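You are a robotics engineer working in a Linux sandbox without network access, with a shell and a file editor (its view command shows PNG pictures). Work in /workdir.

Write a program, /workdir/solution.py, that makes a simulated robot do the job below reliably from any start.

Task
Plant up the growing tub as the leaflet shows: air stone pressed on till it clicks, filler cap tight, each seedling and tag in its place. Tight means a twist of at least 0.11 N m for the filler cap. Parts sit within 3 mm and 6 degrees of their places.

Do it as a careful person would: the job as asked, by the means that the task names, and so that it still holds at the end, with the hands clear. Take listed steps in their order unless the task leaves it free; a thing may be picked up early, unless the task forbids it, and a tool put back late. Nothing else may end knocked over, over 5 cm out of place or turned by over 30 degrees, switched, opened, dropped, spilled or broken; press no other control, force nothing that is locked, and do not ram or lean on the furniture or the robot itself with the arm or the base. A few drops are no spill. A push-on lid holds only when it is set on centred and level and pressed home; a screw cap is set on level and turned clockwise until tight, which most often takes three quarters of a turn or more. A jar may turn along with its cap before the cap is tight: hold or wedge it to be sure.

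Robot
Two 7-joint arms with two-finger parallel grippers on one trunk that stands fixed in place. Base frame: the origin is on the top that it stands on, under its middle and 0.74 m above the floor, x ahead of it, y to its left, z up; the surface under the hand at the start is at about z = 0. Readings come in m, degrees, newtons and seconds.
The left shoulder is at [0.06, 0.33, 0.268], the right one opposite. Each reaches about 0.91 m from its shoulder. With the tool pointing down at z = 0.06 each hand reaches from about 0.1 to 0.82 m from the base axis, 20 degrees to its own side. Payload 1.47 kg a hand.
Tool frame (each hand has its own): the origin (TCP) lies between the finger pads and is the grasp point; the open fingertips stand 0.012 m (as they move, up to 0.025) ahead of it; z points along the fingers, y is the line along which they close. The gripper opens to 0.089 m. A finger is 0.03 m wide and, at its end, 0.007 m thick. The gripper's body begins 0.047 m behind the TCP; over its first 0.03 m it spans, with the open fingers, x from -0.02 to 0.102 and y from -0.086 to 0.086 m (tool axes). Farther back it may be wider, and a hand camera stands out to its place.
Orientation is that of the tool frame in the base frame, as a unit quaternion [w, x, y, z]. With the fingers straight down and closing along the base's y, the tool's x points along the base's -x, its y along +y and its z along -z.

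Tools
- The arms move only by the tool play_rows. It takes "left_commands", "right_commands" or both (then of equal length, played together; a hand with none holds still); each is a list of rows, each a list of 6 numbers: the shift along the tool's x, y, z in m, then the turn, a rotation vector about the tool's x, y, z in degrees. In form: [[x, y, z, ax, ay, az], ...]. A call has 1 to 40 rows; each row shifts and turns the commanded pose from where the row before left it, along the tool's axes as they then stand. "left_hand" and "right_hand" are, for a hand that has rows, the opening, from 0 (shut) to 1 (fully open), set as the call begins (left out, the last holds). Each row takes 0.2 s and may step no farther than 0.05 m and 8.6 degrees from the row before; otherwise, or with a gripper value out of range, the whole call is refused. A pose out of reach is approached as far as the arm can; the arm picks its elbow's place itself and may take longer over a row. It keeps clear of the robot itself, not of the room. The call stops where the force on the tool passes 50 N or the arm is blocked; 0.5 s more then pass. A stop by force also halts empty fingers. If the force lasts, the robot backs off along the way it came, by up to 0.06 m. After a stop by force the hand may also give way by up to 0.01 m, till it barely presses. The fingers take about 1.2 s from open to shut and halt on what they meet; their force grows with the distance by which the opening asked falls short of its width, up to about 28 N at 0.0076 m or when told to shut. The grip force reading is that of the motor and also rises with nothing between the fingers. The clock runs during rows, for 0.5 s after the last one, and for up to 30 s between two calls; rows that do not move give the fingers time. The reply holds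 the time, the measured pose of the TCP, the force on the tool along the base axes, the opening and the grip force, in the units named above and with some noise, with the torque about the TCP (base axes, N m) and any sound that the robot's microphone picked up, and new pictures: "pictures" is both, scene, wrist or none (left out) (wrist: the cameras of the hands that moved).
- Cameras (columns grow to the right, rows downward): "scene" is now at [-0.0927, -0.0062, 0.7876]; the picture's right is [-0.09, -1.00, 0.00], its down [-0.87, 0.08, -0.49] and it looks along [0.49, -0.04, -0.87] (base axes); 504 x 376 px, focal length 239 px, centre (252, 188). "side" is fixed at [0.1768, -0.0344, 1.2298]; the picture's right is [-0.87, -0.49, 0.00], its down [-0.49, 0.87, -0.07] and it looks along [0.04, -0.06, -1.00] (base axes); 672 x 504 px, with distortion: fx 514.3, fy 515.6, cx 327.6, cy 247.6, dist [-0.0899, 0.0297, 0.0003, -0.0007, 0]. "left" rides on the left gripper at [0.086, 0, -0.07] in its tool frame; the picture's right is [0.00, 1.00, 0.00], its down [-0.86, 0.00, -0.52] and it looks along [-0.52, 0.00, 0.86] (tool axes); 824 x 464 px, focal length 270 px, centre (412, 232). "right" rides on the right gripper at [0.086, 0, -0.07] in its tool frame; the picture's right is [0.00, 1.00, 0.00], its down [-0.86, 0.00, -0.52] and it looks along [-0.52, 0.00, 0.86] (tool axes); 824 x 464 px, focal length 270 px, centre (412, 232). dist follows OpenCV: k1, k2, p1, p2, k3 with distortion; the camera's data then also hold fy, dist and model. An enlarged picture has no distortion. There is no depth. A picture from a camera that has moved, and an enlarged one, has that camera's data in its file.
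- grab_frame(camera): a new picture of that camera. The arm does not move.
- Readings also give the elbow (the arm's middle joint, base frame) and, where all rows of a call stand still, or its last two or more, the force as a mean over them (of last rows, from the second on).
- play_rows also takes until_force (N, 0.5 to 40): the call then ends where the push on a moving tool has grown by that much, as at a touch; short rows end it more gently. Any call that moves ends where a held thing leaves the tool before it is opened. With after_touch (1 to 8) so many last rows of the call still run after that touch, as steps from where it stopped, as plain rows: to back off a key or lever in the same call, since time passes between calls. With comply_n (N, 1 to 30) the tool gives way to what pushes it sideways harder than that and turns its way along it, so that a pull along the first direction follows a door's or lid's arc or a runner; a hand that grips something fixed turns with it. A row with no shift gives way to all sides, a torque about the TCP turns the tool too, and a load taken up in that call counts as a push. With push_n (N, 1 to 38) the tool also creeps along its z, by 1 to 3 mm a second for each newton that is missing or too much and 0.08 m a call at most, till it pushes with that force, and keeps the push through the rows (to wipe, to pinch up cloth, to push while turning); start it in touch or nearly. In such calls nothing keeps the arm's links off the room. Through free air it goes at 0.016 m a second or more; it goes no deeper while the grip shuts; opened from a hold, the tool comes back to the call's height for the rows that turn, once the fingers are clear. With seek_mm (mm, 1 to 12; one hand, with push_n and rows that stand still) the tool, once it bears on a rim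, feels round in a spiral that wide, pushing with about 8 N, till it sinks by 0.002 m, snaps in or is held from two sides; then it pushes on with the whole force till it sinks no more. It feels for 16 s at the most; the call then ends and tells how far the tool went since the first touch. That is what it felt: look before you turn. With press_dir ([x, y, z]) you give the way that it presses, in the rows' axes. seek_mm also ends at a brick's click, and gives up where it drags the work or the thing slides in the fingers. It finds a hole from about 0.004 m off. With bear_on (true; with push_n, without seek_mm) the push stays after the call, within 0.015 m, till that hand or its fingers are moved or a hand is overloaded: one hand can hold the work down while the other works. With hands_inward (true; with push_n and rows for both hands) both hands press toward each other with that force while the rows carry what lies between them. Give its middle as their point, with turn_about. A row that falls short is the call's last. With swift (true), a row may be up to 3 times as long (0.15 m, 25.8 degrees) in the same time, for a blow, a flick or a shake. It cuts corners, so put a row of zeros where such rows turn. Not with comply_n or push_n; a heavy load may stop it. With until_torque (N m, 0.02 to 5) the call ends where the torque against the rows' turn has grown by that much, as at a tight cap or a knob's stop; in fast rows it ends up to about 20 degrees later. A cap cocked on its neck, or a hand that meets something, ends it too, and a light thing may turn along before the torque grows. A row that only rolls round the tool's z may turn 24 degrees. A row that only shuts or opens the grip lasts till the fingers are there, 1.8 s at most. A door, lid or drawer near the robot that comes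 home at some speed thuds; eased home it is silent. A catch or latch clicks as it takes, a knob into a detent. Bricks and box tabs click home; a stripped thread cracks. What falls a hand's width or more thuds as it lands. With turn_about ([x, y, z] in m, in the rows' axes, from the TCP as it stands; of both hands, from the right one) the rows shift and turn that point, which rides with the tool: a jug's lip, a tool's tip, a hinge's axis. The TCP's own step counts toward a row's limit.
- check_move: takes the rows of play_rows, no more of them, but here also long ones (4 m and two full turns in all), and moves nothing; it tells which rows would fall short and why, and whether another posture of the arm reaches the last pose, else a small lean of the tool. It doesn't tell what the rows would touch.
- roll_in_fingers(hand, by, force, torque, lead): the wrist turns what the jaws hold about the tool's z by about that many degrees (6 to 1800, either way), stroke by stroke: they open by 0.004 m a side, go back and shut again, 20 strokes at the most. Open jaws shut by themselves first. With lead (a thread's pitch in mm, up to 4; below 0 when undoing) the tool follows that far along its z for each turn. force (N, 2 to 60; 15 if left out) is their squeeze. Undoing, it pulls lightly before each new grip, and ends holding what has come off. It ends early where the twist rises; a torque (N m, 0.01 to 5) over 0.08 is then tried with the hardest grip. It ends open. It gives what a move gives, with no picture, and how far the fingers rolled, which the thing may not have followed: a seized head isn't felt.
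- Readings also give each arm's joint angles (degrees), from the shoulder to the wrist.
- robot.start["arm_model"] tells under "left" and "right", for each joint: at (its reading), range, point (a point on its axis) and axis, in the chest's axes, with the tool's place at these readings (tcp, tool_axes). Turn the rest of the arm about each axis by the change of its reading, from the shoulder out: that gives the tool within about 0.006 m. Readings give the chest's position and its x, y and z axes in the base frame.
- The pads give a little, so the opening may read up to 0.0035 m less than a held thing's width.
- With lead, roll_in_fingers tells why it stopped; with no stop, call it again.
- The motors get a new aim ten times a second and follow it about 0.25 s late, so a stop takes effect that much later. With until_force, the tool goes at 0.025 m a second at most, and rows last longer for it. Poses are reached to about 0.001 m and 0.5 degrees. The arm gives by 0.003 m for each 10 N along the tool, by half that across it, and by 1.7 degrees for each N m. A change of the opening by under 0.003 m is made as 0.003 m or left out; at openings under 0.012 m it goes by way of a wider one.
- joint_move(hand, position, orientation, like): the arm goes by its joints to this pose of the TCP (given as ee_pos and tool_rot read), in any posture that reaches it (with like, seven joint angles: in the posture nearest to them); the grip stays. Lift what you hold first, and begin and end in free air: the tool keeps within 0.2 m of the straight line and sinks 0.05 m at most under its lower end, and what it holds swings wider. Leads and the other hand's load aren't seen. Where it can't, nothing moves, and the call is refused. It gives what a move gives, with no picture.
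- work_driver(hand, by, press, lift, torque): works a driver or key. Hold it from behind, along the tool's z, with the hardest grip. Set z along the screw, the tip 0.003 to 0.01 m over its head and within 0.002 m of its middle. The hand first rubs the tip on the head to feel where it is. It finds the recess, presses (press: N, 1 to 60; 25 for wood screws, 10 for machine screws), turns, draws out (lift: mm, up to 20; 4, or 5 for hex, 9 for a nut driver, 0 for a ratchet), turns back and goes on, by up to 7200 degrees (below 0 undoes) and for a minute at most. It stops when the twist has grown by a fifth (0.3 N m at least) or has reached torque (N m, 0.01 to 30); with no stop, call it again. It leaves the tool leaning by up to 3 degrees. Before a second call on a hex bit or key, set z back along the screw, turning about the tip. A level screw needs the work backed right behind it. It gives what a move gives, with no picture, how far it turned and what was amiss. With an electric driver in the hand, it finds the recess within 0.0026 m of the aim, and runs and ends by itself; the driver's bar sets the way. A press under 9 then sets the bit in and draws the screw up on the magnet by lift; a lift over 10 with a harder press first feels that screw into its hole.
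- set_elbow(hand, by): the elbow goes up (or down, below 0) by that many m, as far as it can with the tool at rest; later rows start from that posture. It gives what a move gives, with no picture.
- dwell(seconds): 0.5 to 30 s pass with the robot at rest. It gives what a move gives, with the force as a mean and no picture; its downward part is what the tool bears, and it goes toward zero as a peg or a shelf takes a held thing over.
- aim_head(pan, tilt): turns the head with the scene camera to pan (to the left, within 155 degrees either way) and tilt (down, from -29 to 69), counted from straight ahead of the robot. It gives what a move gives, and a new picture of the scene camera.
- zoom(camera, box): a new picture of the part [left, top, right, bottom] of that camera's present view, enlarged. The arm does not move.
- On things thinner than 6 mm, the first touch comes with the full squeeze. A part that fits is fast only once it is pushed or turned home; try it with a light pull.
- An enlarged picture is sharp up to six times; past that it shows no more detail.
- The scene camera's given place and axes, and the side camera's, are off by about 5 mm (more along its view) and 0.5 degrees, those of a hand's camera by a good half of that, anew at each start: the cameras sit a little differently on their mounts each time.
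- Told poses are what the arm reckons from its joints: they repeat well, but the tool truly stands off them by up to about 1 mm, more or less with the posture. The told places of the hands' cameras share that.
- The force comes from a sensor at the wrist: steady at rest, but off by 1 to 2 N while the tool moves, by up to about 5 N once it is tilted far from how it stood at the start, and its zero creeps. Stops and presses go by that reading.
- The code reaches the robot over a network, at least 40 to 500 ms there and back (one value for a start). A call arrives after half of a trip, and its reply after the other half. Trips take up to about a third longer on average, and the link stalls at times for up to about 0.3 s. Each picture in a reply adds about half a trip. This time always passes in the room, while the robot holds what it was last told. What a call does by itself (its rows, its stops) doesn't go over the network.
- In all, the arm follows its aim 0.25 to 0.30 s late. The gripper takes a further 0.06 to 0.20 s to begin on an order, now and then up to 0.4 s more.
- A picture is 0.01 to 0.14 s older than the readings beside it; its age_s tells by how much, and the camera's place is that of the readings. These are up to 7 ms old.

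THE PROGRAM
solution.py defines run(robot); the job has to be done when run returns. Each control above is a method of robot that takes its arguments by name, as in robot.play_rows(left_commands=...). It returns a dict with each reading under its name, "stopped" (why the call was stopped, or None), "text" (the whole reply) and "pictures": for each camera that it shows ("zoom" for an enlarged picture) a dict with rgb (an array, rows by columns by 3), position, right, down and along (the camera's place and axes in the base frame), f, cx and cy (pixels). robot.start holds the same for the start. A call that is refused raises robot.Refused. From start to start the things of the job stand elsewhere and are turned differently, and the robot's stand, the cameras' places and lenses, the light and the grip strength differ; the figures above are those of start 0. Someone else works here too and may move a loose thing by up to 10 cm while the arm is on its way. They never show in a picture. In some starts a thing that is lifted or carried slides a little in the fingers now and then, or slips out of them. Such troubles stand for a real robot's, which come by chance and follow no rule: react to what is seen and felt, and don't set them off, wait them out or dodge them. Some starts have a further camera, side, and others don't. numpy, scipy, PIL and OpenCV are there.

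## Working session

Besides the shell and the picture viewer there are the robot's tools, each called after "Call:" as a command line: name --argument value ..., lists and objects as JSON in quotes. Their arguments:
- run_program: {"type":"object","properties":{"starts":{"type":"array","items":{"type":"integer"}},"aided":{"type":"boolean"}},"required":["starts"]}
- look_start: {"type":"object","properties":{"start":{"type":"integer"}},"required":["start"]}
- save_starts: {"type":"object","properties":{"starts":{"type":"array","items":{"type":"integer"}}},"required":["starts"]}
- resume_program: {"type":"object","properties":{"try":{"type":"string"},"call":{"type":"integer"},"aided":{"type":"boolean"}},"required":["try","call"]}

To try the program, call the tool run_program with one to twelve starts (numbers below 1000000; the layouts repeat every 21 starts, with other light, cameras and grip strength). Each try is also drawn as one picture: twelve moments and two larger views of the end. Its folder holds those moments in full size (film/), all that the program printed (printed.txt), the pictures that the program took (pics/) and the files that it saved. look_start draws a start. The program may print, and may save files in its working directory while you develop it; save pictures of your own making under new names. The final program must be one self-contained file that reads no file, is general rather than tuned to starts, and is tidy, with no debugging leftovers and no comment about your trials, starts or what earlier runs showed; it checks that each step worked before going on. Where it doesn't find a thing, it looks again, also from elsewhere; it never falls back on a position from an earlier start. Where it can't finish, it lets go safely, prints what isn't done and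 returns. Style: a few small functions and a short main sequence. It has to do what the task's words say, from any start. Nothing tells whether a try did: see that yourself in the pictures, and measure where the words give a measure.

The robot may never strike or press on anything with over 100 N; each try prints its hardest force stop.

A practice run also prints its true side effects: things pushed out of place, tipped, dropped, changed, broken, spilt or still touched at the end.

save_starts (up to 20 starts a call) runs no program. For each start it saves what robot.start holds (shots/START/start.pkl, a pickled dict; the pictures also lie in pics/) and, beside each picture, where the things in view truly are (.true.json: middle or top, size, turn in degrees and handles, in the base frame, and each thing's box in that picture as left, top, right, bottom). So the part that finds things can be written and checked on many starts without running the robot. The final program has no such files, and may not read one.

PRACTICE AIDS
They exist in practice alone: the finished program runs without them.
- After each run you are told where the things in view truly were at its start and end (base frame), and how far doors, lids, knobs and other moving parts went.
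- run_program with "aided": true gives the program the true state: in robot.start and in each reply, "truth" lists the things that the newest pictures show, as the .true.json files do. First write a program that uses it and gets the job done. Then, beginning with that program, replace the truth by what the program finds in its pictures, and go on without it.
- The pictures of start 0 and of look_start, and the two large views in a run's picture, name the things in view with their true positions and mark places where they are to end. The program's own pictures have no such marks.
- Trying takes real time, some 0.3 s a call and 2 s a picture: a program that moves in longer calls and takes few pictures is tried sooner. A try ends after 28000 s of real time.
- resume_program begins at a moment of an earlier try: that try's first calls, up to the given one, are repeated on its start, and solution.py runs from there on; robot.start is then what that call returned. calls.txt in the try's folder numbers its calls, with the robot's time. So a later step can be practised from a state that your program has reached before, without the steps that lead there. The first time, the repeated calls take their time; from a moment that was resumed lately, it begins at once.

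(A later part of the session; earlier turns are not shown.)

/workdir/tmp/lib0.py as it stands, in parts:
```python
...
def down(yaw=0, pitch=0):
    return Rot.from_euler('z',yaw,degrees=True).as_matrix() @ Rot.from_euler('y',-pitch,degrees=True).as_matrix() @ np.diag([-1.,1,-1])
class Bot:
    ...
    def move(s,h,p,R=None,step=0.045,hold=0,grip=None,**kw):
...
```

```bash
cd /workdir; head -41 runs/005_start5/printed.txt | cut -c1-900
```

```text
left to [0.3  0.45 0.3 ] at [0.2994, 0.4502, 0.2991] stop None F [0.1, -0.1, 0.1] gap 0.0887 gf 0.1 t 3.3
right to [ 0.33 -0.33  0.25] at [0.3295, -0.3292, 0.2497] stop None F [-0.3, 0.1, 0.1] gap 0.0887 gf 0.1 t 6.4
[-63.0, -63.7, 42.9, 145.4, 37.5, 90.5, 139.6]
{'stopped': None, 'text': "right hand would fall short: row 2 (row 2: the arm would meet the robot's body; short by 0.106 m and 0.0 degrees; no clear posture reaches the last pose from here)", 'right hand would fall short': "row 2 (row 2: the arm would meet the robot's body; short by 0.106 m and 0.0 degrees; no clear posture reaches the last pose from here)", 'truth': [{'name': 'growing tub', 'centre': [0.272, -0.127, 0.043], 'size': [0.29, 0.196, 0.085], 'yaw': -1.0, 'tilt': 0, 'foot_top_z': [0.0, 0.085]}, {'name': 'tub lid', 'centre': [0.434, 0.297, 0.02], 'size': [0.29, 0.18, 0.04], 'yaw': 99.0, 'tilt': 0, 'foot_top_z': [0.0, 0.04]}, {'name': 'net pot', 'centre': [0.189, -0.366, 0.018], 'size': [0.052, 0.049, 0.036], 'yaw': 170.0, 'tilt': 0, 'foot_top_z': [0.0, 0.036]}, {'name': 'green basil seedling', 'centre': [0.325, -0.588, 0.039], 'size': [0.035, 0.035, 0.078], 'yaw': 89.0, 'tilt
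0.03 0.1 0 right hand would fall short: row 2 (row 2: the arm would meet the robot's body; short by 0.106 m and 0.0 degrees; no clear posture reaches the last pose from here)
0.03 0.1 90 right hand would fall short: row 2 (row 2: the arm would meet the robot's body; short by 0.106 m and 0.0 degrees; no clear posture reaches the last pose from here)
0.03 0.1 170 right hand would fall short: row 2 (row 2: the arm would meet the robot's body; short by 0.106 m and 0.0 degrees; no clear posture reaches the last pose from here; it does with the tool turned by [-17.0, 25.0, 0.0] degrees about the base axes)
0.03 0.12 0 right hand would fall short: row 2 (row 2: the arm would meet the robot's body; short by 0.09 m and 0.0 degrees; no clear posture reaches the last pose from here)
0.03 0.12 90 right hand would fall short: row 2 (row 2: the arm would meet the robot's body; short by 0.076 m and 0.0 degrees; no clear posture reaches the last pose from here)
0.03 0.12 170 right hand would fall short: row 2 (row 2: the arm would meet the robot's body; short by 0.086 m and 0.0 degrees; no clear posture reaches the last pose from here; it does with the tool turned by [-9.0, 12.0, 0.0] degrees about the base axes)
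0.03 0.14 0 right hand would fall short: row 2 (row 2: the arm would meet the robot's body; short by 0.073 m and 0.0 degrees; no clear posture reaches the last pose from here; it does with the tool turned by [-21.0, 21.0, 0.0] degrees about the base axes)
0.03 0.14 90 right hand would fall short: row 2 (row 2: the arm would meet the robot's body; short by 0.06 m and 0.0 degrees; no clear posture reaches the last pose from here; it does with the tool turned by [0.0, 30.0, 0.0] degrees about the base axes)
0.03 0.14 170 right hand would fall short: row 2 (row 2: the arm would meet the robot's body; short by 0.06 m and 0.0 degrees; another posture of the arm reaches the last pose)
0.03 0.16 0 right hand would fall short: row 2 (row 2: the arm would meet the robot's body; short by 0.046 m and 0.0 degrees; no clear posture reaches the last pose from here; it does with the tool turned by [0.0, 15.0, 0.0] degrees about the base axes)
0.03 0.16 90 right hand would fall short: row 2 (row 2: the arm would meet the robot's body; short by 0.046 m and 0.0 degrees; no clear posture reaches the last pose from here; it does with the tool turned by [-11.0, 11.0, 0.0] degrees about the base axes)
0.03 0.16 170 right hand would fall short: row 2 (row 2: the arm would meet the robot's body; short by 0.037 m and 0.0 degrees; another posture of the arm reaches the last pose)
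0.03 0.18 0 right hand would fall short: row 2 (row 2: the arm would meet the robot's body; short by 0.034 m and 0.0 degrees; no clear posture reaches the last pose from here; it does with the tool turned by [0.0, 15.0, 0.0] degrees about the base axes)
0.03 0.18 90 right hand would fall short: row 2 (row 2: the arm would meet the robot's body; short by 0.017 m and 0.0 degrees; another posture of the arm reaches the last pose)
0.03 0.18 170 right hand would fall short: row 2 (row 2: the arm would meet the robot's body; short by 0.017 m and 0.0 degrees; another posture of the arm reaches the last pose)
0.03 0.2 0 right hand would fall short: row 2 (row 2: the arm would meet the robot's body; short by 0.01 m and 0.0 degrees; another posture of the arm reaches the last pose)
0.03 0.2 90 every row is in reach
0.03 0.2 170 every row is in reach
0.16 0.1 0 right hand would fall short: row 2 (row 2: the arm would meet the robot's body; short by 0.075 m and 0.0 degrees; no clear posture reaches the last pose from here)
0.16 0.1 90 right hand would fall short: row 2 (row 2: the arm would meet the robot's body; short by 0.048 m and 0.0 degrees; no clear posture reaches the last pose from here)
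0.16 0.1 170 right hand would fall short: row 2 (row 2: the arm would meet the robot's body; short by 0.027 m and 0.0 degrees; no clear posture reaches the last pose from here; it does with the tool turned by [3.0, 15.0, 0.0] degrees about the base axes)
0.16 0.12 0 right hand would fall short: row 2 (row 2: the arm would meet the robot's body; short by 0.06 m and 0.0 degrees; no clear posture reaches the last pose from here; it does with the tool turned by [0.0, 30.0, 0.0] degrees about the base axes)
0.16 0.12 90 right hand would fall short: row 2 (row 2: the arm would meet the robot's body; short by 0.028 m and 0.0 degrees; no clear posture reaches the last pose from here; it does with the tool turned by [0.0, 30.0, 0.0] degrees about the base axes)
0.16 0.12 170 right hand would fall short: row 2 (row 2: the arm would meet the robot's body; short by 0.006 m and 0.0 degrees; no clear posture reaches the last pose from here; it does with the tool turned by [-15.0, 3.0, 0.0] degrees about the base axes)
0.16 0.14 0 right hand would fall short: row 2 (row 2: the arm would meet the robot's body; short by 0.032 m and 0.0 degrees; no clear posture reaches the last pose from here; it does with the tool turned by [0.0, 30.0, 0.0] degrees about the base axes)
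0.16 0.14 90 right hand would fall short: row 2 (row 2: the arm would meet the robot's body; short by 0.008 m and 0.0 degrees; no clear posture reaches the last pose from here; it does with the tool turned by [-11.0, 11.0, 0.0] degrees about the base axes)
0.16 0.14 170 every row is in reach
0.16 0.16 0 right hand would fall short: row 2 (row 2: the arm would meet the robot's body; short by 0.012 m and 0.0 degrees; no clear posture reaches the last pose from here; it does with the tool turned by [0.0, 15.0, 0.0] degrees about the base axes)
0.16 0.16 90 every row is in reach
0.16 0.16 170 every row is in reach
0.16 0.18 0 every row is in reach
0.16 0.18 90 every row is in reach
0.16 0.18 170 every row is in reach
0.16 0.2 0 every row is in reach
0.16 0.2 90 every row is in reach
0.16 0.2 170 every row is in reach
right to [ 0.33 -0.33  0.16] at [0.3297, -0.33, 0.1607] stop None F [-0.4, 0.2, 0.1] gap 0.0887 gf 0.0 t 20.2
```

```bash
cd /workdir; cat >> tmp/lib0.py <<'E'
def proj(p,X):
    d=np.array(X)-p['position']; z=d@p['along']
    return np.stack([p['cx']+p['f']*(d@p['right'])/z, p['cy']+p['f']*(d@p['down'])/z],-1)
CAMP=np.array([0.086,0,-0.07]); CAMR=np.array([[0,1,0],[-0.8566,0,-0.5159],[-0.5159,0,0.8566]])
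SH={}
def zoom_on(b,h,X,size,name=None):
    R=b.R[h]; d=CAMR@(R.T@(np.array(X)-b.p[h])-CAMP)
    u,v=412+270.3*d[0]/d[2],232+270.3*d[1]/d[2]
    hh=np.clip(270.3*size/d[2],39,232); w=hh*824/464
    u=np.clip(u,w,824-w); v=np.clip(v,hh,464-hh)
    r=b.r.zoom(camera=h,box=[int(u-w),int(v-hh),int(u+w),int(v+hh)])
    if name:
        SH.setdefault(name,[]).append(dict(r['pictures']['zoom'],p=r.get(h+'_ee_pos',b.last[h+'_ee_pos']),q=r.get(h+'_tool_rot',b.last[h+'_tool_rot']),hand=h,truth=r.get('truth')))
        pickle.dump(SH,open('shots.pkl','wb'))
    return r
def T(r,name): return [t for t in r['truth'] if t['name']==name]
E
cat tmp/lib0.py > solution.py; cat >> solution.py <<'E'
def orbit(b,h,X,z,yaws,size,name,back=0.03,pitch=0):
    for y in yaws:
        R=down(y,pitch)
        b.move(h,np.array([X[0],X[1],z])+back*down(y)[:,0],R,hold=2)
        print('   ',b.last[h+'_joint angles'])
        zoom_on(b,h,X,size,name)
def run(robot):
    b=Bot(robot)
    b.move('left',[0.3,0.0,0.3],down(0))
    b.move('left',[0.3,0.0,0.25],down(60))
    tub=[0.328,-0.049,0.02]
    tub=[0.328-0.008,-0.049+0.001,0.02]
    orbit(b,'left',tub,0.13,[60,130,200],0.025,'boss',0.0)
    orbit(b,'left',tub,0.25,[200,130,60],0.17,'tub',0.0)
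    orbit(b,'left',[0.361,0.358,0.02],0.2,[60,130,200,270],0.15,'lid',0.0)
    orbit(b,'left',[0.361,0.358,0.03],0.09,[270,180,90],0.03,'neck',0.02)
    orbit(b,'left',[0.361+0.045+0.012,0.358+0.12-0.004,0.02],0.08,[90,180,270],0.02,'slot',0.02)
    b.move('left',[0.3,0.35,0.2],down(180))
    b.move('left',[0.27,0.353,0.08],down(180),hold=2)
    zoom_on(b,'left',[0.213,0.353,0.01],0.035,'cap')
    b.move('left',[0.3,0.35,0.2],down(180))
    b.move('left',[0.2,0.1,0.2],down(150))
    orbit(b,'left',[0.124,0.02,0.02],0.08,[100,160,210],0.03,'stone',0.03)
    b.move('left',[0.3,0.1,0.25],down(90))
    b.move('right',[0.33,-0.4,0.25],down(-90))
    orbit(b,'right',[0.322,-0.328,0.02],0.11,[-60,-130,-200],0.04,'pot',0.03)
    orbit(b,'right',[0.314,-0.457,0.04],0.13,[-200,-130,-60],0.055,'seed',0.05)
    orbit(b,'right',[0.458,-0.385,0.05],0.14,[-40,-90,-180],0.055,'tag',0.05)
    b.move('right',[0.33,-0.35,0.2],down(-90))
    b.move('right',[0.33,-0.25,0.22],down(-90)@Rot.from_euler('y',0,degrees=True).as_matrix())
    b.move('right',[0.33,-0.20,0.30],down(-270+360,0)if 0 else down(-90))
    print(b.last['text'])
E
```

```text
(no output)
```

Call:
run_program --starts '[0]' --aided true

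```text
start 0: the program ran to its end; ended at 99 s after 68 calls; force stops 0; side effects: none; picture: runs/006_start0/film.png
truly, at the start (base frame, m): growing tub middle [0.328, -0.049, 0.043], turned -99.0 degrees; tub lid middle [0.361, 0.358, 0.02], turned -96.0 degrees; green basil seedling middle [0.132, -0.205, 0.039], turned -134.0 degrees; control tag middle [0.458, -0.385, 0.046], turned -88.0 degrees; net pot middle [0.322, -0.328, 0.018], turned -133.0 degrees; green basil seedling middle [0.314, -0.457, 0.039], turned 106.0 degrees; experiment tag middle [0.454, -0.289, 0.046], turned -88.0 degrees; net pot middle [0.406, -0.521, 0.018], turned -78.0 degrees; purple basil seedling middle [0.527, -0.29, 0.039], turned 132.0 degrees; control tag middle [0.456, -0.337, 0.046], turned -88.0 degrees; net pot middle [0.584, -0.404, 0.018], turned 109.0 degrees; purple basil seedling middle [0.217, -0.289, 0.039], turned -162.0 degrees; experiment tag middle [0.46, -0.433, 0.046], turned -88.0 degrees; air stone middle [0.124, 0.02, 0.015], turned 170.0 degrees; filler cap middle [0.213, 0.353, 0.009], turned -175.0 degrees; tub leaflet middle [0.593, -0.021, 0.133], turned -93.0 degrees
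truly, at the end (base frame, m): growing tub middle [0.328, -0.049, 0.043], turned -99.0 degrees; tub lid middle [0.361, 0.358, 0.02], turned -96.0 degrees; net pot middle [0.138, -0.503, 0.018], turned -137.0 degrees; green basil seedling middle [0.132, -0.205, 0.039], turned -134.0 degrees; control tag middle [0.458, -0.385, 0.046], turned -88.0 degrees; net pot middle [0.322, -0.328, 0.018], turned -133.0 degrees; green basil seedling middle [0.314, -0.457, 0.039], turned 106.0 degrees; experiment tag middle [0.454, -0.289, 0.046], turned -88.0 degrees; net pot middle [0.406, -0.521, 0.018], turned -78.0 degrees; purple basil seedling middle [0.527, -0.29, 0.039], turned 132.0 degrees; control tag middle [0.456, -0.337, 0.046], turned -88.0 degrees; net pot middle [0.584, -0.404, 0.018], turned 109.0 degrees; purple basil seedling middle [0.217, -0.289, 0.039], turned -162.0 degrees; experiment tag middle [0.46, -0.433, 0.046], turned -88.0 degrees; air stone middle [0.124, 0.02, 0.015], turned 170.0 degrees; filler cap middle [0.213, 0.353, 0.009], turned -175.0 degrees
 140.1, 175.6]
right to [ 0.3413 -0.305   0.11  ] at [0.3236, -0.3772, 0.2157] stop None F [0.1, 0.1, 0.3] gap 0.0888 gf 0.1 t 78.4
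    [-123.1, -115.7, 39.3, 143.3, 62.3, 140.0, 175.4]
right to [ 0.3502 -0.3383  0.11  ] at [0.3235, -0.3771, 0.2169] stop None F [0.3, 0.2, 0.0] gap 0.0888 gf 0.1 t 79.5
    [-123.2, -115.5, 39.1, 143.2, 62.1, 140.0, 175.9]
right to [ 0.361  -0.4741  0.13  ] at [0.3263, -0.3762, 0.2182] stop None F [-0.1, 0.0, 0.1] gap 0.0888 gf 0.1 t 80.7
    [-124.5, -115.6, 38.6, 142.4, 62.4, 141.2, 175.4]
right to [ 0.3461 -0.4187  0.13  ] at [0.2843, -0.4143, 0.2179] stop None F [0.1, 0.1, 0.1] gap 0.0888 gf 0.1 t 83.8
    [-104.3, -92.8, 46.5, 150.4, 51.5, 112.7, 111.3]
right to [ 0.289  -0.4137  0.13  ] at [0.3058, -0.4676, 0.2177] stop None F [0.2, 0.2, 0.0] gap 0.0888 gf 0.1 t 87.0
    [-101.6, -70.5, 51.0, 146.8, 47.0, 93.0, 46.6]
right to [ 0.4197 -0.3529  0.14  ] at [0.2001, -0.3856, 0.2281] stop None F [0.2, -0.2, 0.0] gap 0.0888 gf 0.1 t 89.5
    [-51.8, -78.2, 17.5, 163.3, 17.6, 94.5, 57.4]
right to [ 0.458 -0.335  0.14 ] at [0.1948, -0.3814, 0.228] stop None F [0.2, 0.0, -0.1] gap 0.0888 gf 0.1 t 91.2
    [-37.9, -77.2, 9.8, 164.4, 9.9, 92.9, 76.8]
right to [ 0.508 -0.385  0.14 ] at [0.1948, -0.3814, 0.2281] stop None F [0.0, 0.1, -0.1] gap 0.0888 gf 0.0 t 92.3
    [-38.0, -77.2, 9.9, 164.3, 9.9, 92.9, 76.7]
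right to [ 0.33 -0.35  0.2 ] at [0.2943, -0.2295, 0.2891] stop None F [0.2, 0.0, 0.0] gap 0.0888 gf 0.0 t 95.7
right to [ 0.33 -0.25  0.22] at [0.3864, -0.2676, 0.3086] stop None F [0.3, 0.0, -0.1] gap 0.0888 gf 0.0 t 97.8
right to [ 0.33 -0.2   0.3 ] at [0.4332, -0.2866, 0.3883] stop None F [0.1, 0.0, 0.1] gap 0.0888 gf 0.0 t 99.1
t: 99.1
left_ee_pos: [0.3011, 0.0999, 0.2498]
left_tool_rot: [0.003, -0.707, 0.707, 0.0]
left_contact_force: [0.0, -0.2, -0.1]
left_ft_torque: [0.03, 0.0, 0.0]
left_finger_gap: 0.0888
left_grip_force: 0.1
left_joint angles: [50.3, -27.8, -5.5, 139.4, -3.1, 68.4, -43.4]
left_elbow: [0.0059, 0.403, 0.552]
right_ee_pos: [0.4332, -0.2866, 0.3883]
right_tool_rot: [-0.007, 0.982, -0.19, -0.003]
right_contact_force: [0.1, 0.0, 0.1]
right_ft_torque: [0.0, 0.01, 0.01]
right_finger_gap: 0.0888
right_grip_force: 0.0
right_joint angles: [-10.0, -19.1, 12.7, 109.3, 4.9, 89.6, 23.8]
right_elbow: [0.015, -0.31, 0.5618]
right joints allow a turn about the tool's z of: [160.0, -210.0]
chest position: [-0.0, 0.0, 0.2682]
chest axes: [[1.0, 0.0, 0.0], [0.0, 1.0, 0.0], [0.0, 0.0, 1.0]]
head pan, tilt: [-5.3, 60.7]
```

```bash
cd /workdir; ls runs runs/006*; cut -c1-200 runs/006*/printed.txt | head -90
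```

```text
runs:
003_start0
004_start0
005_start5
006_start0

runs/006_start0:
calls.txt
film
film.png
pics
printed.txt
shots.pkl
solution.py
left to [0.3 0.  0.3] at [0.2998, 0.0, 0.2995] stop None F [0.5, 0.0, -0.3] gap 0.0888 gf 0.1 t 1.8
left to [0.3  0.   0.25] at [0.3003, -0.0001, 0.2502] stop None F [0.2, 0.1, -0.2] gap 0.0888 gf 0.0 t 4.1
left to [ 0.32  -0.048  0.13 ] at [0.3201, -0.048, 0.1297] stop None F [0.2, -0.3, 0.2] gap 0.0888 gf 0.1 t 5.9
    [28.6, 6.1, 27.1, 127.9, -3.5, 46.6, -62.2]
left to [ 0.32  -0.048  0.13 ] at [0.3203, -0.0481, 0.1303] stop None F [0.4, -0.4, -0.3] gap 0.0888 gf 0.1 t 9.0
    [32.5, 6.0, 23.2, 127.5, -3.0, 47.2, 7.6]
left to [ 0.32  -0.048  0.13 ] at [0.3199, -0.0485, 0.1298] stop None F [0.1, 0.1, -0.2] gap 0.0888 gf 0.1 t 12.2
    [36.3, 5.9, 19.5, 127.7, -2.8, 46.9, 77.8]
left to [ 0.32  -0.048  0.25 ] at [0.3202, -0.0476, 0.2495] stop None F [0.2, 0.2, -0.1] gap 0.0888 gf 0.0 t 14.1
    [35.4, -3.0, 19.7, 116.5, 1.0, 66.3, 74.8]
left to [ 0.32  -0.048  0.25 ] at [0.3201, -0.0478, 0.2498] stop None F [0.0, 0.2, -0.3] gap 0.0888 gf 0.0 t 17.2
    [36.6, -3.0, 18.5, 116.5, 1.0, 66.3, 4.8]
left to [ 0.32  -0.048  0.25 ] at [0.3201, -0.0478, 0.2495] stop None F [0.1, 0.1, 0.1] gap 0.0888 gf 0.1 t 20.3
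    [37.7, -3.0, 17.4, 116.6, 1.0, 66.2, -65.4]
left to [0.361 0.358 0.2  ] at [0.3612, 0.3574, 0.1997] stop None F [0.4, -0.1, -0.5] gap 0.0888 gf 0.0 t 23.6
    [17.7, -34.3, -20.9, 150.6, -13.0, 62.5, -113.7]
left to [0.361 0.358 0.2  ] at [0.3615, 0.3583, 0.1996] stop None F [-0.1, -0.2, -0.1] gap 0.0888 gf 0.0 t 26.8
    [3.2, -32.2, -7.8, 150.8, -4.8, 61.2, -51.2]
left to [0.361 0.358 0.2  ] at [0.3616, 0.3578, 0.2006] stop None F [0.1, -0.2, -0.2] gap 0.0888 gf 0.1 t 29.9
    [-10.9, -32.0, 5.2, 150.7, 3.1, 61.4, 12.2]
left to [0.361 0.358 0.2  ] at [0.3612, 0.3577, 0.1998] stop None F [-0.2, -0.1, -0.1] gap 0.0888 gf 0.0 t 33.0
    [-25.0, -33.6, 18.0, 150.6, 11.2, 62.1, 74.9]
left to [0.361 0.378 0.09 ] at [0.3612, 0.3772, 0.0907] stop None F [0.3, 0.2, -0.3] gap 0.0888 gf 0.0 t 34.9
    [-27.0, -18.9, 19.7, 160.4, 10.4, 37.9, 73.4]
left to [0.381 0.358 0.09 ] at [0.382, 0.3579, 0.0899] stop None F [0.2, 0.3, -0.2] gap 0.0888 gf 0.1 t 38.7
    [-12.1, -13.9, 7.5, 157.0, 3.3, 37.0, -7.4]
left to [0.361 0.338 0.09 ] at [0.3621, 0.3377, 0.0901] stop None F [0.2, 0.0, -0.3] gap 0.0888 gf 0.0 t 42.4
    [0.9, -18.5, -2.6, 161.2, -1.2, 37.2, -90.8]
left to [0.418 0.454 0.08 ] at [0.4186, 0.4548, 0.0799] stop None F [-0.1, -0.2, -0.3] gap 0.0888 gf 0.1 t 44.4
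    [-5.5, -1.8, -13.8, 146.7, -0.5, 35.1, -108.9]
left to [0.438 0.474 0.08 ] at [0.4385, 0.4734, 0.0798] stop None F [0.0, 0.0, -0.5] gap 0.0888 gf 0.1 t 48.1
    [-6.3, 2.5, -14.5, 141.6, 1.2, 35.9, -21.4]
left to [0.418 0.494 0.08 ] at [0.4184, 0.494, 0.0799] stop None F [0.1, -0.1, 0.0] gap 0.0888 gf 0.1 t 51.8
    [-6.9, 0.6, -17.7, 143.9, 0.2, 35.3, 65.2]
left to [0.3  0.35 0.2 ] at [0.3006, 0.35, 0.1998] stop None F [0.4, -0.3, -0.2] gap 0.0888 gf 0.1 t 55.2
left to [0.27  0.353 0.08 ] at [0.2702, 0.3527, 0.0805] stop None F [0.2, 0.1, 0.0] gap 0.0888 gf 0.1 t 56.9
left to [0.3  0.35 0.2 ] at [0.3005, 0.35, 0.2008] stop None F [0.0, 0.1, 0.3] gap 0.0888 gf 0.0 t 58.4
left to [0.2 0.1 0.2] at [0.2001, 0.0994, 0.1997] stop None F [0.5, 0.1, -0.3] gap 0.0888 gf 0.0 t 60.5
left to [ 0.1292 -0.0095  0.08  ] at [0.1292, -0.0098, 0.0803] stop None F [0.0, -0.1, 0.0] gap 0.0888 gf 0.0 t 63.0
    [52.1, -8.5, 27.1, 153.0, 7.2, 34.8, -7.0]
left to [0.1522 0.0097 0.08  ] at [0.1529, 0.009, 0.0806] stop None F [0.0, -0.3, -0.2] gap 0.0888 gf 0.2 t 65.9
    [43.6, -11.6, 31.6, 155.3, 10.9, 35.2, 45.8]
left to [0.15  0.035 0.08 ] at [0.1511, 0.0346, 0.0799] stop None F [0.1, 0.2, 0.0] gap 0.0888 gf 0.1 t 68.7
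    [38.1, -18.4, 38.0, 159.9, 18.9, 36.2, 89.1]
left to [0.3  0.1  0.25] at [0.3012, 0.0997, 0.2503] stop None F [0.2, -0.2, -0.1] gap 0.0888 gf 0.0 t 72.9
right to [ 0.33 -0.4   0.25] at [0.3303, -0.4001, 0.2494] stop None F [0.0, 0.1, 0.1] gap 0.0888 gf 0.1 t 76.1
right to [ 0.307 -0.302  0.11 ] at [0.3234, -0.3762, 0.2157] stop None F [0.0, 0.1, 0.1] gap 0.0888 gf 0.0 t 77.2
    [-122.9, -115.7, 39.2, 143.3, 62.3, 140.1, 175.6]
right to [ 0.3413 -0.305   0.11  ] at [0.3236, -0.3772, 0.2157] stop None F [0.1, 0.1, 0.3] gap 0.0888 gf 0.1 t 78.4
    [-123.1, -115.7, 39.3, 143.3, 62.3, 140.0, 175.4]
right to [ 0.3502 -0.3383  0.11  ] at [0.3235, -0.3771, 0.2169] stop None F [0.3, 0.2, 0.0] gap 0.0888 gf 0.1 t 79.5
    [-123.2, -115.5, 39.1, 143.2, 62.1, 140.0, 175.9]
right to [ 0.361  -0.4741  0.13  ] at [0.3263, -0.3762, 0.2182] stop None F [-0.1, 0.0, 0.1] gap 0.0888 gf 0.1 t 80.7
    [-124.5, -115.6, 38.6, 142.4, 62.4, 141.2, 175.4]
right to [ 0.3461 -0.4187  0.13  ] at [0.2843, -0.4143, 0.2179] stop None F [0.1, 0.1, 0.1] gap 0.0888 gf 0.1 t 83.8
    [-104.3, -92.8, 46.5, 150.4, 51.5, 112.7, 111.3]
right to [ 0.289  -0.4137  0.13  ] at [0.3058, -0.4676, 0.2177] stop None F [0.2, 0.2, 0.0] gap 0.0888 gf 0.1 t 87.0
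    [-101.6, -70.5, 51.0, 146.8, 47.0, 93.0, 46.6]
right to [ 0.4197 -0.3529  0.14  ] at [0.2001, -0.3856, 0.2281] stop None F [0.2, -0.2, 0.0] gap 0.0888 gf 0.1 t 89.5
    [-51.8, -78.2, 17.5, 163.3, 17.6, 94.5, 57.4]
right to [ 0.458 -0.335  0.14 ] at [0.1948, -0.3814, 0.228] stop None F [0.2, 0.0, -0.1] gap 0.0888 gf 0.1 t 91.2
    [-37.9, -77.2, 9.8, 164.4, 9.9, 92.9, 76.8]
right to [ 0.508 -0.385  0.14 ] at [0.1948, -0.3814, 0.2281] stop None F [0.0, 0.1, -0.1] gap 0.0888 gf 0.0 t 92.3
    [-38.0, -77.2, 9.9, 164.3, 9.9, 92.9, 76.7]
right to [ 0.33 -0.35  0.2 ] at [0.2943, -0.2295, 0.2891] stop None F [0.2, 0.0, 0.0] gap 0.0888 gf 0.0 t 95.7
right to [ 0.33 -0.25  0.22] at [0.3864, -0.2676, 0.3086] stop None F [0.3, 0.0, -0.1] gap 0.0888 gf 0.0 t 97.8
right to [ 0.33 -0.2   0.3 ] at [0.4332, -0.2866, 0.3883] stop None F [0.1, 0.0, 0.1] gap 0.0888 gf 0.0 t 99.1
t: 99.1
left_ee_pos: [0.3011, 0.0999, 0.2498]
left_tool_rot: [0.003, -0.707, 0.707, 0.0]
left_contact_force: [0.0, -0.2, -0.1]
left_ft_torque: [0.03, 0.0, 0.0]
left_finger_gap: 0.0888
left_grip_force: 0.1
left_joint angles: [50.3, -27.8, -5.5, 139.4, -3.1, 68.4, -43.4]
left_elbow: [0.0059, 0.403, 0.552]
right_ee_pos: [0.4332, -0.2866, 0.3883]
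right_tool_rot: [-0.007, 0.982, -0.19, -0.003]
right_contact_force: [0.1, 0.0, 0.1]
right_ft_torque: [0.0, 0.01, 0.01]
right_finger_gap: 0.0888
right_grip_force: 0.0
right_joint angles: [-10.0, -19.1, 12.7, 109.3, 4.9, 89.6, 23.8]
right_elbow: [0.015, -0.31, 0.5618]
right joints allow a turn about the tool's z of: [160.0, -210.0]
chest position: [-0.0, 0.0, 0.2682]
chest axes: [[1.0, 0.0, 0.0], [0.0, 1.0, 0.0], [0.0, 0.0, 1.0]]
head pan, tilt: [-5.3, 60.7]
```

```bash
cd /workdir; cat > tmp/showpkl.py <<'E'
import sys,pickle,numpy as np,cv2
from PIL import Image
S=pickle.load(open(sys.argv[1],'rb')); cols=int(sys.argv[2]); sc=float(sys.argv[3]); ims=[]
for n in (sys.argv[4:] or S):
    for i,p in enumerate(S[n]):
        im=cv2.resize(p['rgb'],(int(824*sc),int(464*sc)),interpolation=cv2.INTER_AREA)
        cv2.putText(im,f'{n}{i}',(3,14),0,0.5,(255,255,0),1); ims.append(im)
while len(ims)%cols: ims.append(np.zeros_like(ims[0]))
Image.fromarray(np.vstack([np.hstack(ims[i:i+cols]) for i in range(0,len(ims),cols)])).save('/workdir/tmp/m.png')
E
python3 tmp/showpkl.py runs/006_start0/shots.pkl 4 0.5 boss tub lid neck slot cap stone
```

```text
(no output)
```

View /workdir/tmp/m.png

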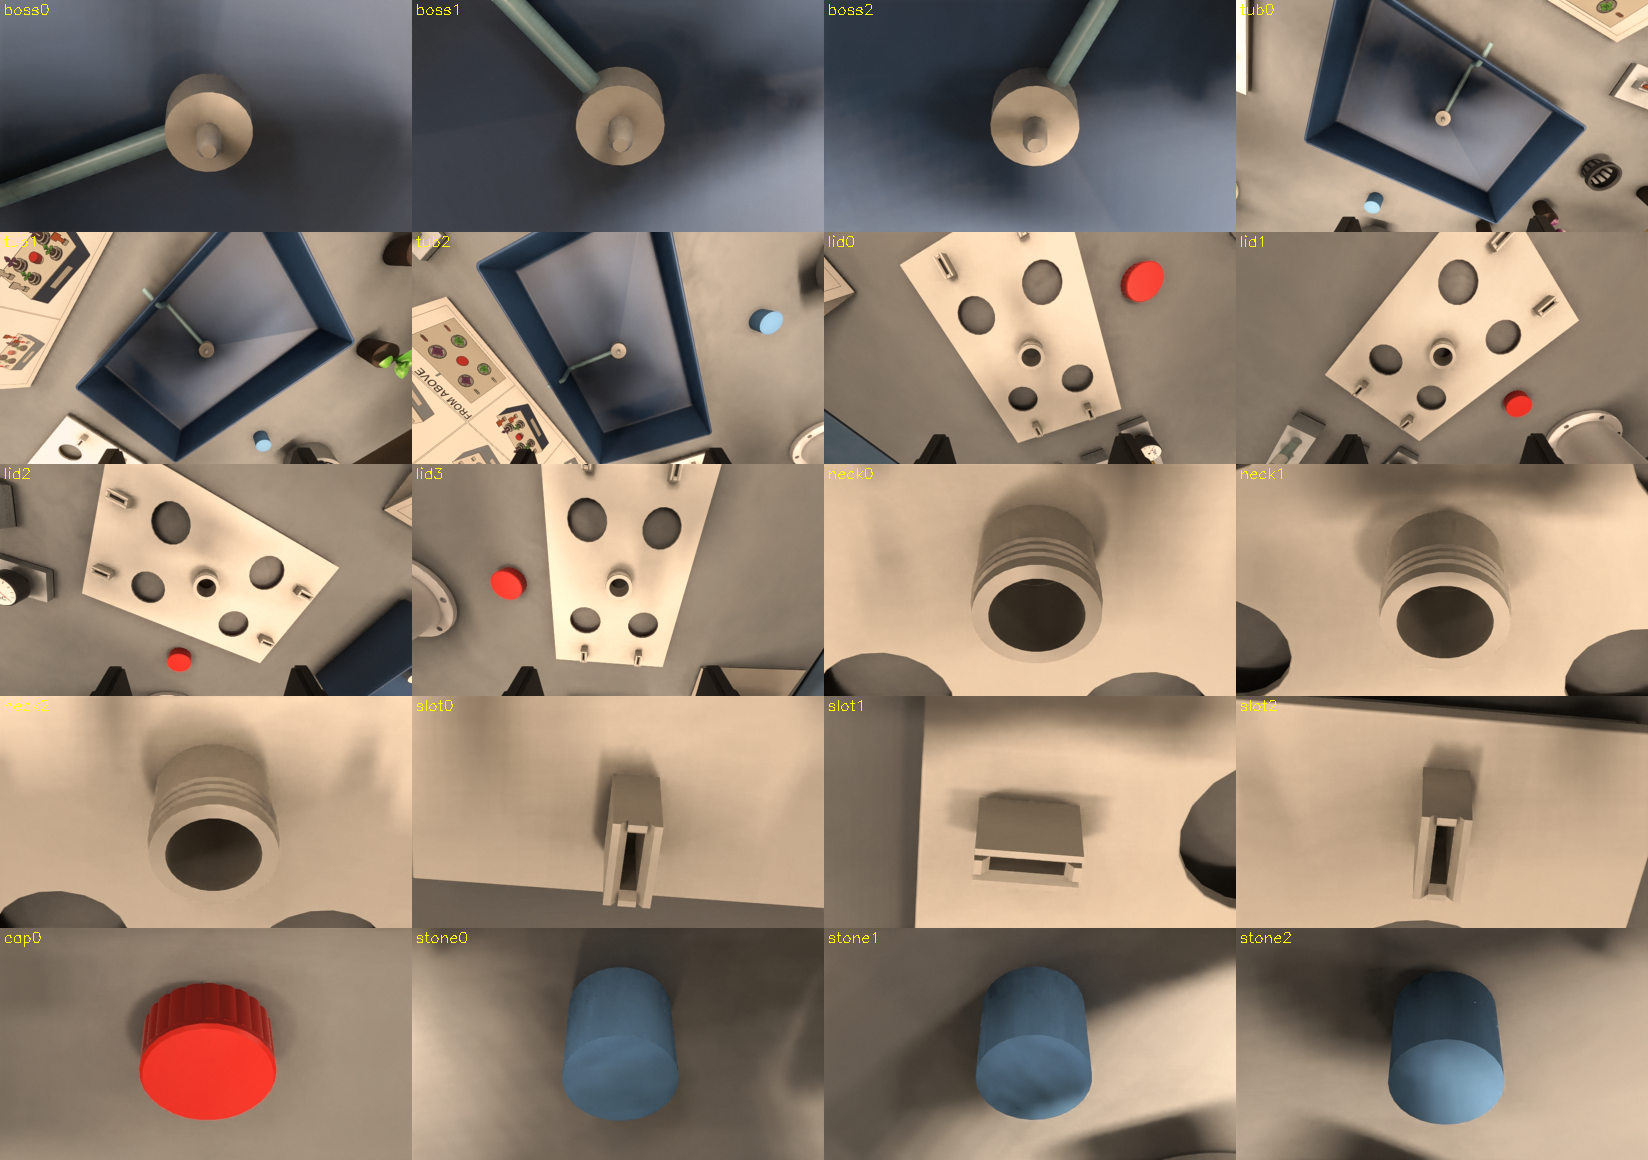

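```bash
cd /workdir; cat > tmp/kin0.py <<'E'
class Kin:
    def __init__(s, start, h):
        m=start['arm_model'][h]; c=np.array(start['chest position'])
        s.q0=np.array(m['at']); s.lim=np.array(m['range']); s.pt=np.array(m['point'])+c
        s.ax=np.array(m['axis']); s.ax/=np.linalg.norm(s.ax,axis=1)[:,None]
        s.tcp=np.array(m['tcp'])+c; s.Rt=Rot.from_matrix(np.array(m['tool_axes']).T).as_matrix()
    def fk(s,Q):
        Q=np.atleast_2d(Q); N=len(Q); R=np.tile(np.eye(3),(N,1,1)); t=np.zeros((N,3)); P=[];A=[]
        for j in range(7):
            P.append(R@s.pt[j]+t); A.append(R@s.ax[j])
            R=R@Rot.from_rotvec(np.radians(Q[:,j]-s.q0[j])[:,None]*s.ax[j]).as_matrix()
            t=P[-1]-R@s.pt[j]
        return R@s.tcp+t, R@s.Rt, np.stack(P,1), np.stack(A,1)
    def ik(s,p,Rg,Q,it=40):
        Q=np.array(np.atleast_2d(Q),float)
        for i in range(it):
            x,R,P,A=s.fk(Q)
            e=np.hstack([p-x,0.3*Rot.from_matrix(Rg@R.transpose(0,2,1)).as_rotvec()])
            J=np.concatenate([np.cross(A,x[:,None]-P),0.3*A],2)
            d=np.degrees(J@np.linalg.solve(J.transpose(0,2,1)@J+1e-4*np.eye(6),e[...,None]))[...,0]
            Q=np.clip(Q+d/np.maximum(1,np.abs(d).max(1)/20)[:,None],s.lim[:,0]+5,s.lim[:,1]-5)
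        return Q,np.linalg.norm(e,axis=1)
    def seed(s,p,R):
        az=np.degrees(np.arctan2(p[1]-s.pt[0,1],p[0]-s.pt[0,0])); yaw=np.degrees(np.arctan2(R[1,0],R[0,0]))
        sg=s.ax[0,2]
        return np.array([sg*az,0,0,130,0,50,-sg*((yaw-az+180)%360-180)])
def quat(R):
    q=Rot.from_matrix(R).as_quat(); return [float(q[3]),float(q[0]),float(q[1]),float(q[2])]
def jm(b,h,p,R,like=True,seed=None):
    p=np.array(p,float); k=Kin(b.r.start if 'arm_model' in b.r.start else START,h); kw={}
    if like:
        Q,e=k.ik(p,R,k.seed(p,R) if seed is None else seed); kw['like']=[float(v) for v in Q[0]]
    t0=b.last['t']
    try: r=b.r.joint_move(hand=h,position=[float(v) for v in p],orientation=quat(R),**kw)
    except b.r.Refused as ex:
        print('REFUSED',h,p,ex,np.round(kw.get('like',0))); return None
    b.last=r; b.p[h]=p; b.R[h]=R
    print('jm',h,np.round(p,4),'at',r[h+'_ee_pos'],'dt %.1f'%(r['t']-t0),r['stopped'],'like',np.round(kw.get('like',0)),'got',r[h+'_joint angles'],'fkerr',np.round(1000*(k.fk(r[h+'_joint angles'])[0][0]-r[h+'_ee_pos']),1))
    return r
E
cat tmp/lib0.py tmp/kin0.py > solution.py; cat >> solution.py <<'E'
def orbit(b,h,X,z,yaws,size,name,back=0.03,pitch=0):
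    for y in yaws:
        R=down(y,pitch)
        b.move(h,np.array([X[0],X[1],z])+back*down(y)[:,0],R,hold=2)
        zoom_on(b,h,X,size,name)
def run(robot):
    b=Bot(robot)
    jm(b,'left',[0.06,0.7,0.35],down(270))
    print(b.last['text'])
    jm(b,'right',[0.33,-0.33,0.25],down(60))
    orbit(b,'right',[0.322,-0.328,0.02],0.11,[60,130,200],0.04,'pot',0.03)
    orbit(b,'right',[0.314,-0.457,0.04],0.13,[200,130,60],0.055,'seed',0.05)
    orbit(b,'right',[0.458,-0.385,0.05],0.14,[40,90,180],0.055,'tag',0.05)
    b.move('right',[0.36,-0.35,0.25],down(180))
    # hand seen by the other hand
    jm(b,'right',[0.33,-0.15,0.25],down(180))
    Rl=down(-90,59)
    jm(b,'left',[0.33,0.2,0.33],Rl@np.diag([-1,-1,1.])@np.diag([-1,-1,1.]),seed=[60,0,0,120,0,100,-170])
    jm(b,'left',[0.33,0.2,0.33],down(90,-121),seed=[60,0,0,120,0,120,0])
    for yaw in (180,90):
        b.move('right',[0.33,-0.15,0.25],down(yaw),grip=1,hold=8)
        r=robot.grab_frame(camera='left'); SH.setdefault('hand',[]).append(dict(r['pictures']['left'],p=b.last['right_ee_pos'],q=b.last['right_tool_rot']))
    for g in (1,0.75,0.55,0.35,0.15,0):
        b.move('right',[0.33,-0.15,0.25],down(90),grip=g,hold=6)
        zoom_on(b,'left',[0.33,-0.15,0.27],0.07,'fing'); SH['fing'][-1].update(p=b.last['right_ee_pos'],q=b.last['right_tool_rot'],gap=b.last['right_finger_gap'])
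        r=robot.grab_frame(camera='right'); SH.setdefault('own',[]).append(dict(r['pictures']['right'],p=b.last['right_ee_pos'],q=b.last['right_tool_rot']))
    pickle.dump(SH,open('shots.pkl','wb'))
E
```

```text
(no output)
```

Call:
run_program --starts '[0]' --aided true

```text
start 0: the program ran to its end; ended at 67 s after 46 calls; force stops 0; side effects: none; picture: runs/007_start0/film.png
truly, at the start (base frame, m): growing tub middle [0.328, -0.049, 0.043], turned -99.0 degrees; tub lid middle [0.361, 0.358, 0.02], turned -96.0 degrees; green basil seedling middle [0.132, -0.205, 0.039], turned -134.0 degrees; control tag middle [0.458, -0.385, 0.046], turned -88.0 degrees; net pot middle [0.322, -0.328, 0.018], turned -133.0 degrees; green basil seedling middle [0.314, -0.457, 0.039], turned 106.0 degrees; experiment tag middle [0.454, -0.289, 0.046], turned -88.0 degrees; net pot middle [0.406, -0.521, 0.018], turned -78.0 degrees; purple basil seedling middle [0.527, -0.29, 0.039], turned 132.0 degrees; control tag middle [0.456, -0.337, 0.046], turned -88.0 degrees; net pot middle [0.584, -0.404, 0.018], turned 109.0 degrees; purple basil seedling middle [0.217, -0.289, 0.039], turned -162.0 degrees; experiment tag middle [0.46, -0.433, 0.046], turned -88.0 degrees; air stone middle [0.124, 0.02, 0.015], turned 170.0 degrees; filler cap middle [0.213, 0.353, 0.009], turned -175.0 degrees; tub leaflet middle [0.593, -0.021, 0.133], turned -93.0 degrees
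truly, at the end (base frame, m): growing tub middle [0.328, -0.049, 0.043], turned -99.0 degrees; tub lid middle [0.361, 0.358, 0.02], turned -96.0 degrees; net pot middle [0.138, -0.503, 0.018], turned -137.0 degrees; green basil seedling middle [0.132, -0.205, 0.039], turned -134.0 degrees; control tag middle [0.458, -0.385, 0.046], turned -88.0 degrees; net pot middle [0.322, -0.328, 0.018], turned -133.0 degrees; green basil seedling middle [0.314, -0.457, 0.039], turned 106.0 degrees; experiment tag middle [0.454, -0.289, 0.046], turned -88.0 degrees; net pot middle [0.406, -0.521, 0.018], turned -78.0 degrees; purple basil seedling middle [0.527, -0.29, 0.039], turned 132.0 degrees; control tag middle [0.456, -0.337, 0.046], turned -88.0 degrees; net pot middle [0.584, -0.404, 0.018], turned 109.0 degrees; purple basil seedling middle [0.217, -0.289, 0.039], turned -162.0 degrees; experiment tag middle [0.46, -0.433, 0.046], turned -88.0 degrees; air stone middle [0.124, 0.02, 0.015], turned 170.0 degrees; filler cap middle [0.213, 0.353, 0.009], turned -175.0 degrees
4  0.11 ] at [0.3068, -0.354, 0.1098] stop None F [0.2, 0.1, -0.1] gap 0.0888 gf 0.0 t 7.9
right to [ 0.3413 -0.351   0.11  ] at [0.3409, -0.3512, 0.1104] stop None F [0.0, 0.0, 0.2] gap 0.0888 gf 0.1 t 11.0
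right to [ 0.3502 -0.3177  0.11  ] at [0.3493, -0.3181, 0.11] stop None F [0.0, -0.1, 0.2] gap 0.0888 gf 0.0 t 14.1
right to [ 0.361  -0.4399  0.13  ] at [0.3606, -0.44, 0.1301] stop None F [0.1, -0.2, 0.2] gap 0.0888 gf 0.1 t 16.1
right to [ 0.3461 -0.4953  0.13  ] at [0.3456, -0.4954, 0.1304] stop None F [-0.1, 0.0, 0.0] gap 0.0888 gf 0.0 t 19.2
right to [ 0.289  -0.5003  0.13  ] at [0.2888, -0.5005, 0.1299] stop None F [0.1, -0.2, 0.0] gap 0.0888 gf 0.2 t 22.3
right to [ 0.4197 -0.4171  0.14  ] at [0.4194, -0.4166, 0.1402] stop None F [0.1, -0.1, 0.1] gap 0.0888 gf 0.1 t 24.4
right to [ 0.458 -0.435  0.14 ] at [0.458, -0.4351, 0.1402] stop None F [-0.1, 0.1, 0.0] gap 0.0888 gf 0.1 t 27.1
right to [ 0.508 -0.385  0.14 ] at [0.5081, -0.3854, 0.1406] stop None F [0.0, -0.1, 0.0] gap 0.0888 gf 0.1 t 30.9
right to [ 0.36 -0.35  0.25] at [0.3589, -0.35, 0.2501] stop None F [-0.2, 0.0, 0.2] gap 0.0888 gf 0.0 t 32.9
jm right [ 0.33 -0.15  0.25] at [0.3304, -0.1495, 0.2499] dt 1.7 None like [ 34. -30.  -0. 141.  -0.  69.  34.] got [34.7, -29.2, -0.8, 140.5, -0.5, 69.0, 34.3] fkerr [-0.3 -0.1  0.3]
jm left [0.33 0.2  0.33] at [0.3297, 0.1999, 0.3295] dt 6.6 None like [  93. -111.  -51.  152.  -54.   86. -170.] got [74.9, -34.6, -73.6, 127.9, -150.7, -62.1, -100.5] fkerr [0.  0.2 0.3]
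REFUSED left [0.33 0.2  0.33] it found no way there; nothing moved [ 67.  77. -61. 153. -90. 173. -22.]
right to [ 0.33 -0.15  0.25] at [0.3305, -0.1503, 0.25] stop None F [0.1, -0.1, -0.2] gap 0.0888 gf 0.0 t 43.9
right to [ 0.33 -0.15  0.25] at [0.3301, -0.1499, 0.2503] stop None F [0.0, 0.1, 0.0] gap 0.0888 gf 0.0 t 48.8
right to [ 0.33 -0.15  0.25] at [0.3301, -0.1499, 0.2503] stop None F [0.0, 0.1, 0.0] gap 0.0888 gf 0.1 t 51.1
right to [ 0.33 -0.15  0.25] at [0.3301, -0.1499, 0.2503] stop None F [0.1, 0.2, -0.1] gap 0.0667 gf 0.0 t 54.3
right to [ 0.33 -0.15  0.25] at [0.3301, -0.1499, 0.2502] stop None F [0.0, 0.1, 0.0] gap 0.0488 gf 0.0 t 57.3
right to [ 0.33 -0.15  0.25] at [0.3301, -0.1499, 0.2502] stop None F [-0.1, 0.1, 0.3] gap 0.0308 gf 0.0 t 60.2
right to [ 0.33 -0.15  0.25] at [0.3301, -0.1499, 0.2502] stop None F [0.1, 0.0, 0.0] gap 0.0129 gf 0.1 t 63.2
right to [ 0.33 -0.15  0.25] at [0.3301, -0.1499, 0.2501] stop None F [-0.1, -0.1, 0.1] gap 0.0 gf 22.6 t 66.0
```

```bash
cd /workdir; cut -c1-330 runs/007*/printed.txt | head -30;  python3 tmp/showpkl.py runs/007_start0/shots.pkl 4 0.5
```

```text
jm left [0.06 0.7  0.35] at [0.0597, 0.7001, 0.3498] dt 4.0 None like [-90. -21.  -0. 118.   0.  83.  -0.] got [-85.2, -20.9, -4.0, 117.7, -1.2, 83.1, 1.2] fkerr [0.2 0.4 0.3]
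t: 4.0
left_ee_pos: [0.0597, 0.7001, 0.3498]
left_tool_rot: [0.001, 0.707, 0.707, 0.001]
left_contact_force: [0.1, 0.0, 0.2]
left_ft_torque: [0.0, 0.02, 0.0]
left_finger_gap: 0.0888
left_grip_force: 0.0
left_joint angles: [-85.2, -20.9, -4.0, 117.7, -1.2, 83.1, 1.2]
left_elbow: [0.0519, 0.2749, 0.5599]
right_ee_pos: [0.3959, -0.3913, 0.359]
right_tool_rot: [0.0, 0.0, 1.0, 0.001]
right_contact_force: [0.1, 0.0, -0.1]
right_ft_torque: [0.0, 0.02, 0.0]
right_finger_gap: 0.0888
right_grip_force: 0.1
right_joint angles: [-57.6, -33.4, 33.4, 119.7, 17.8, 89.3, 151.0]
right_elbow: [0.017, -0.2089, 0.5371]
chest position: [-0.0, 0.0, 0.2682]
chest axes: [[1.0, 0.0001, 0.0], [-0.0001, 1.0, 0.0], [0.0, 0.0, 1.0]]
head pan, tilt: [-5.3, 60.7]
jm right [ 0.33 -0.33  0.25] at [0.33, -0.3294, 0.2496] dt 2.0 None like [ -0. -42.  -0. 149.  -0.  73. 120.] got [-1.7, -41.9, 1.5, 148.7, 0.9, 73.2, 119.3] fkerr [-0.2 -0.3  0.1]
right to [ 0.307 -0.354  0.11 ] at [0.3068, -0.354, 0.1098] stop None F [0.2, 0.1, -0.1] gap 0.0888 gf 0.0 t 7.9
right to [ 0.3413 -0.351   0.11  ] at [0.3409, -0.3512, 0.1104] stop None F [0.0, 0.0, 0.2] gap 0.0888 gf 0.1 t 11.0
right to [ 0.3502 -0.3177  0.11  ] at [0.3493, -0.3181, 0.11] stop None F [0.0, -0.1, 0.2] gap 0.0888 gf 0.0 t 14.1
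right to [ 0.361  -0.4399  0.13  ] at [0.3606, -0.44, 0.1301] stop None F [0.1, -0.2, 0.2] gap 0.0888 gf 0.1 t 16.1
right to [ 0.3461 -0.4953  0.13  ] at [0.3456, -0.4954, 0.1304] stop None F [-0.1, 0.0, 0.0] gap 0.0888 gf 0.0 t 19.2
right to [ 0.289  -0.5003  0.13  ] at [0.2888, -0.5005, 0.1299] stop None F [0.1, -0.2, 0.0] gap 0.0888 gf 0.2 t 22.3
right to [ 0.4197 -0.4171  0.14  ] at [0.4194, -0.4166, 0.1402] stop None F [0.1, -0.1, 0.1] gap 0.0888 gf 0.1 t 24.4
right to [ 0.458 -0.435  0.14 ] at [0.458, -0.4351, 0.1402] stop None F [-0.1, 0.1, 0.0] gap 0.0888 gf 0.1 t 27.1
```

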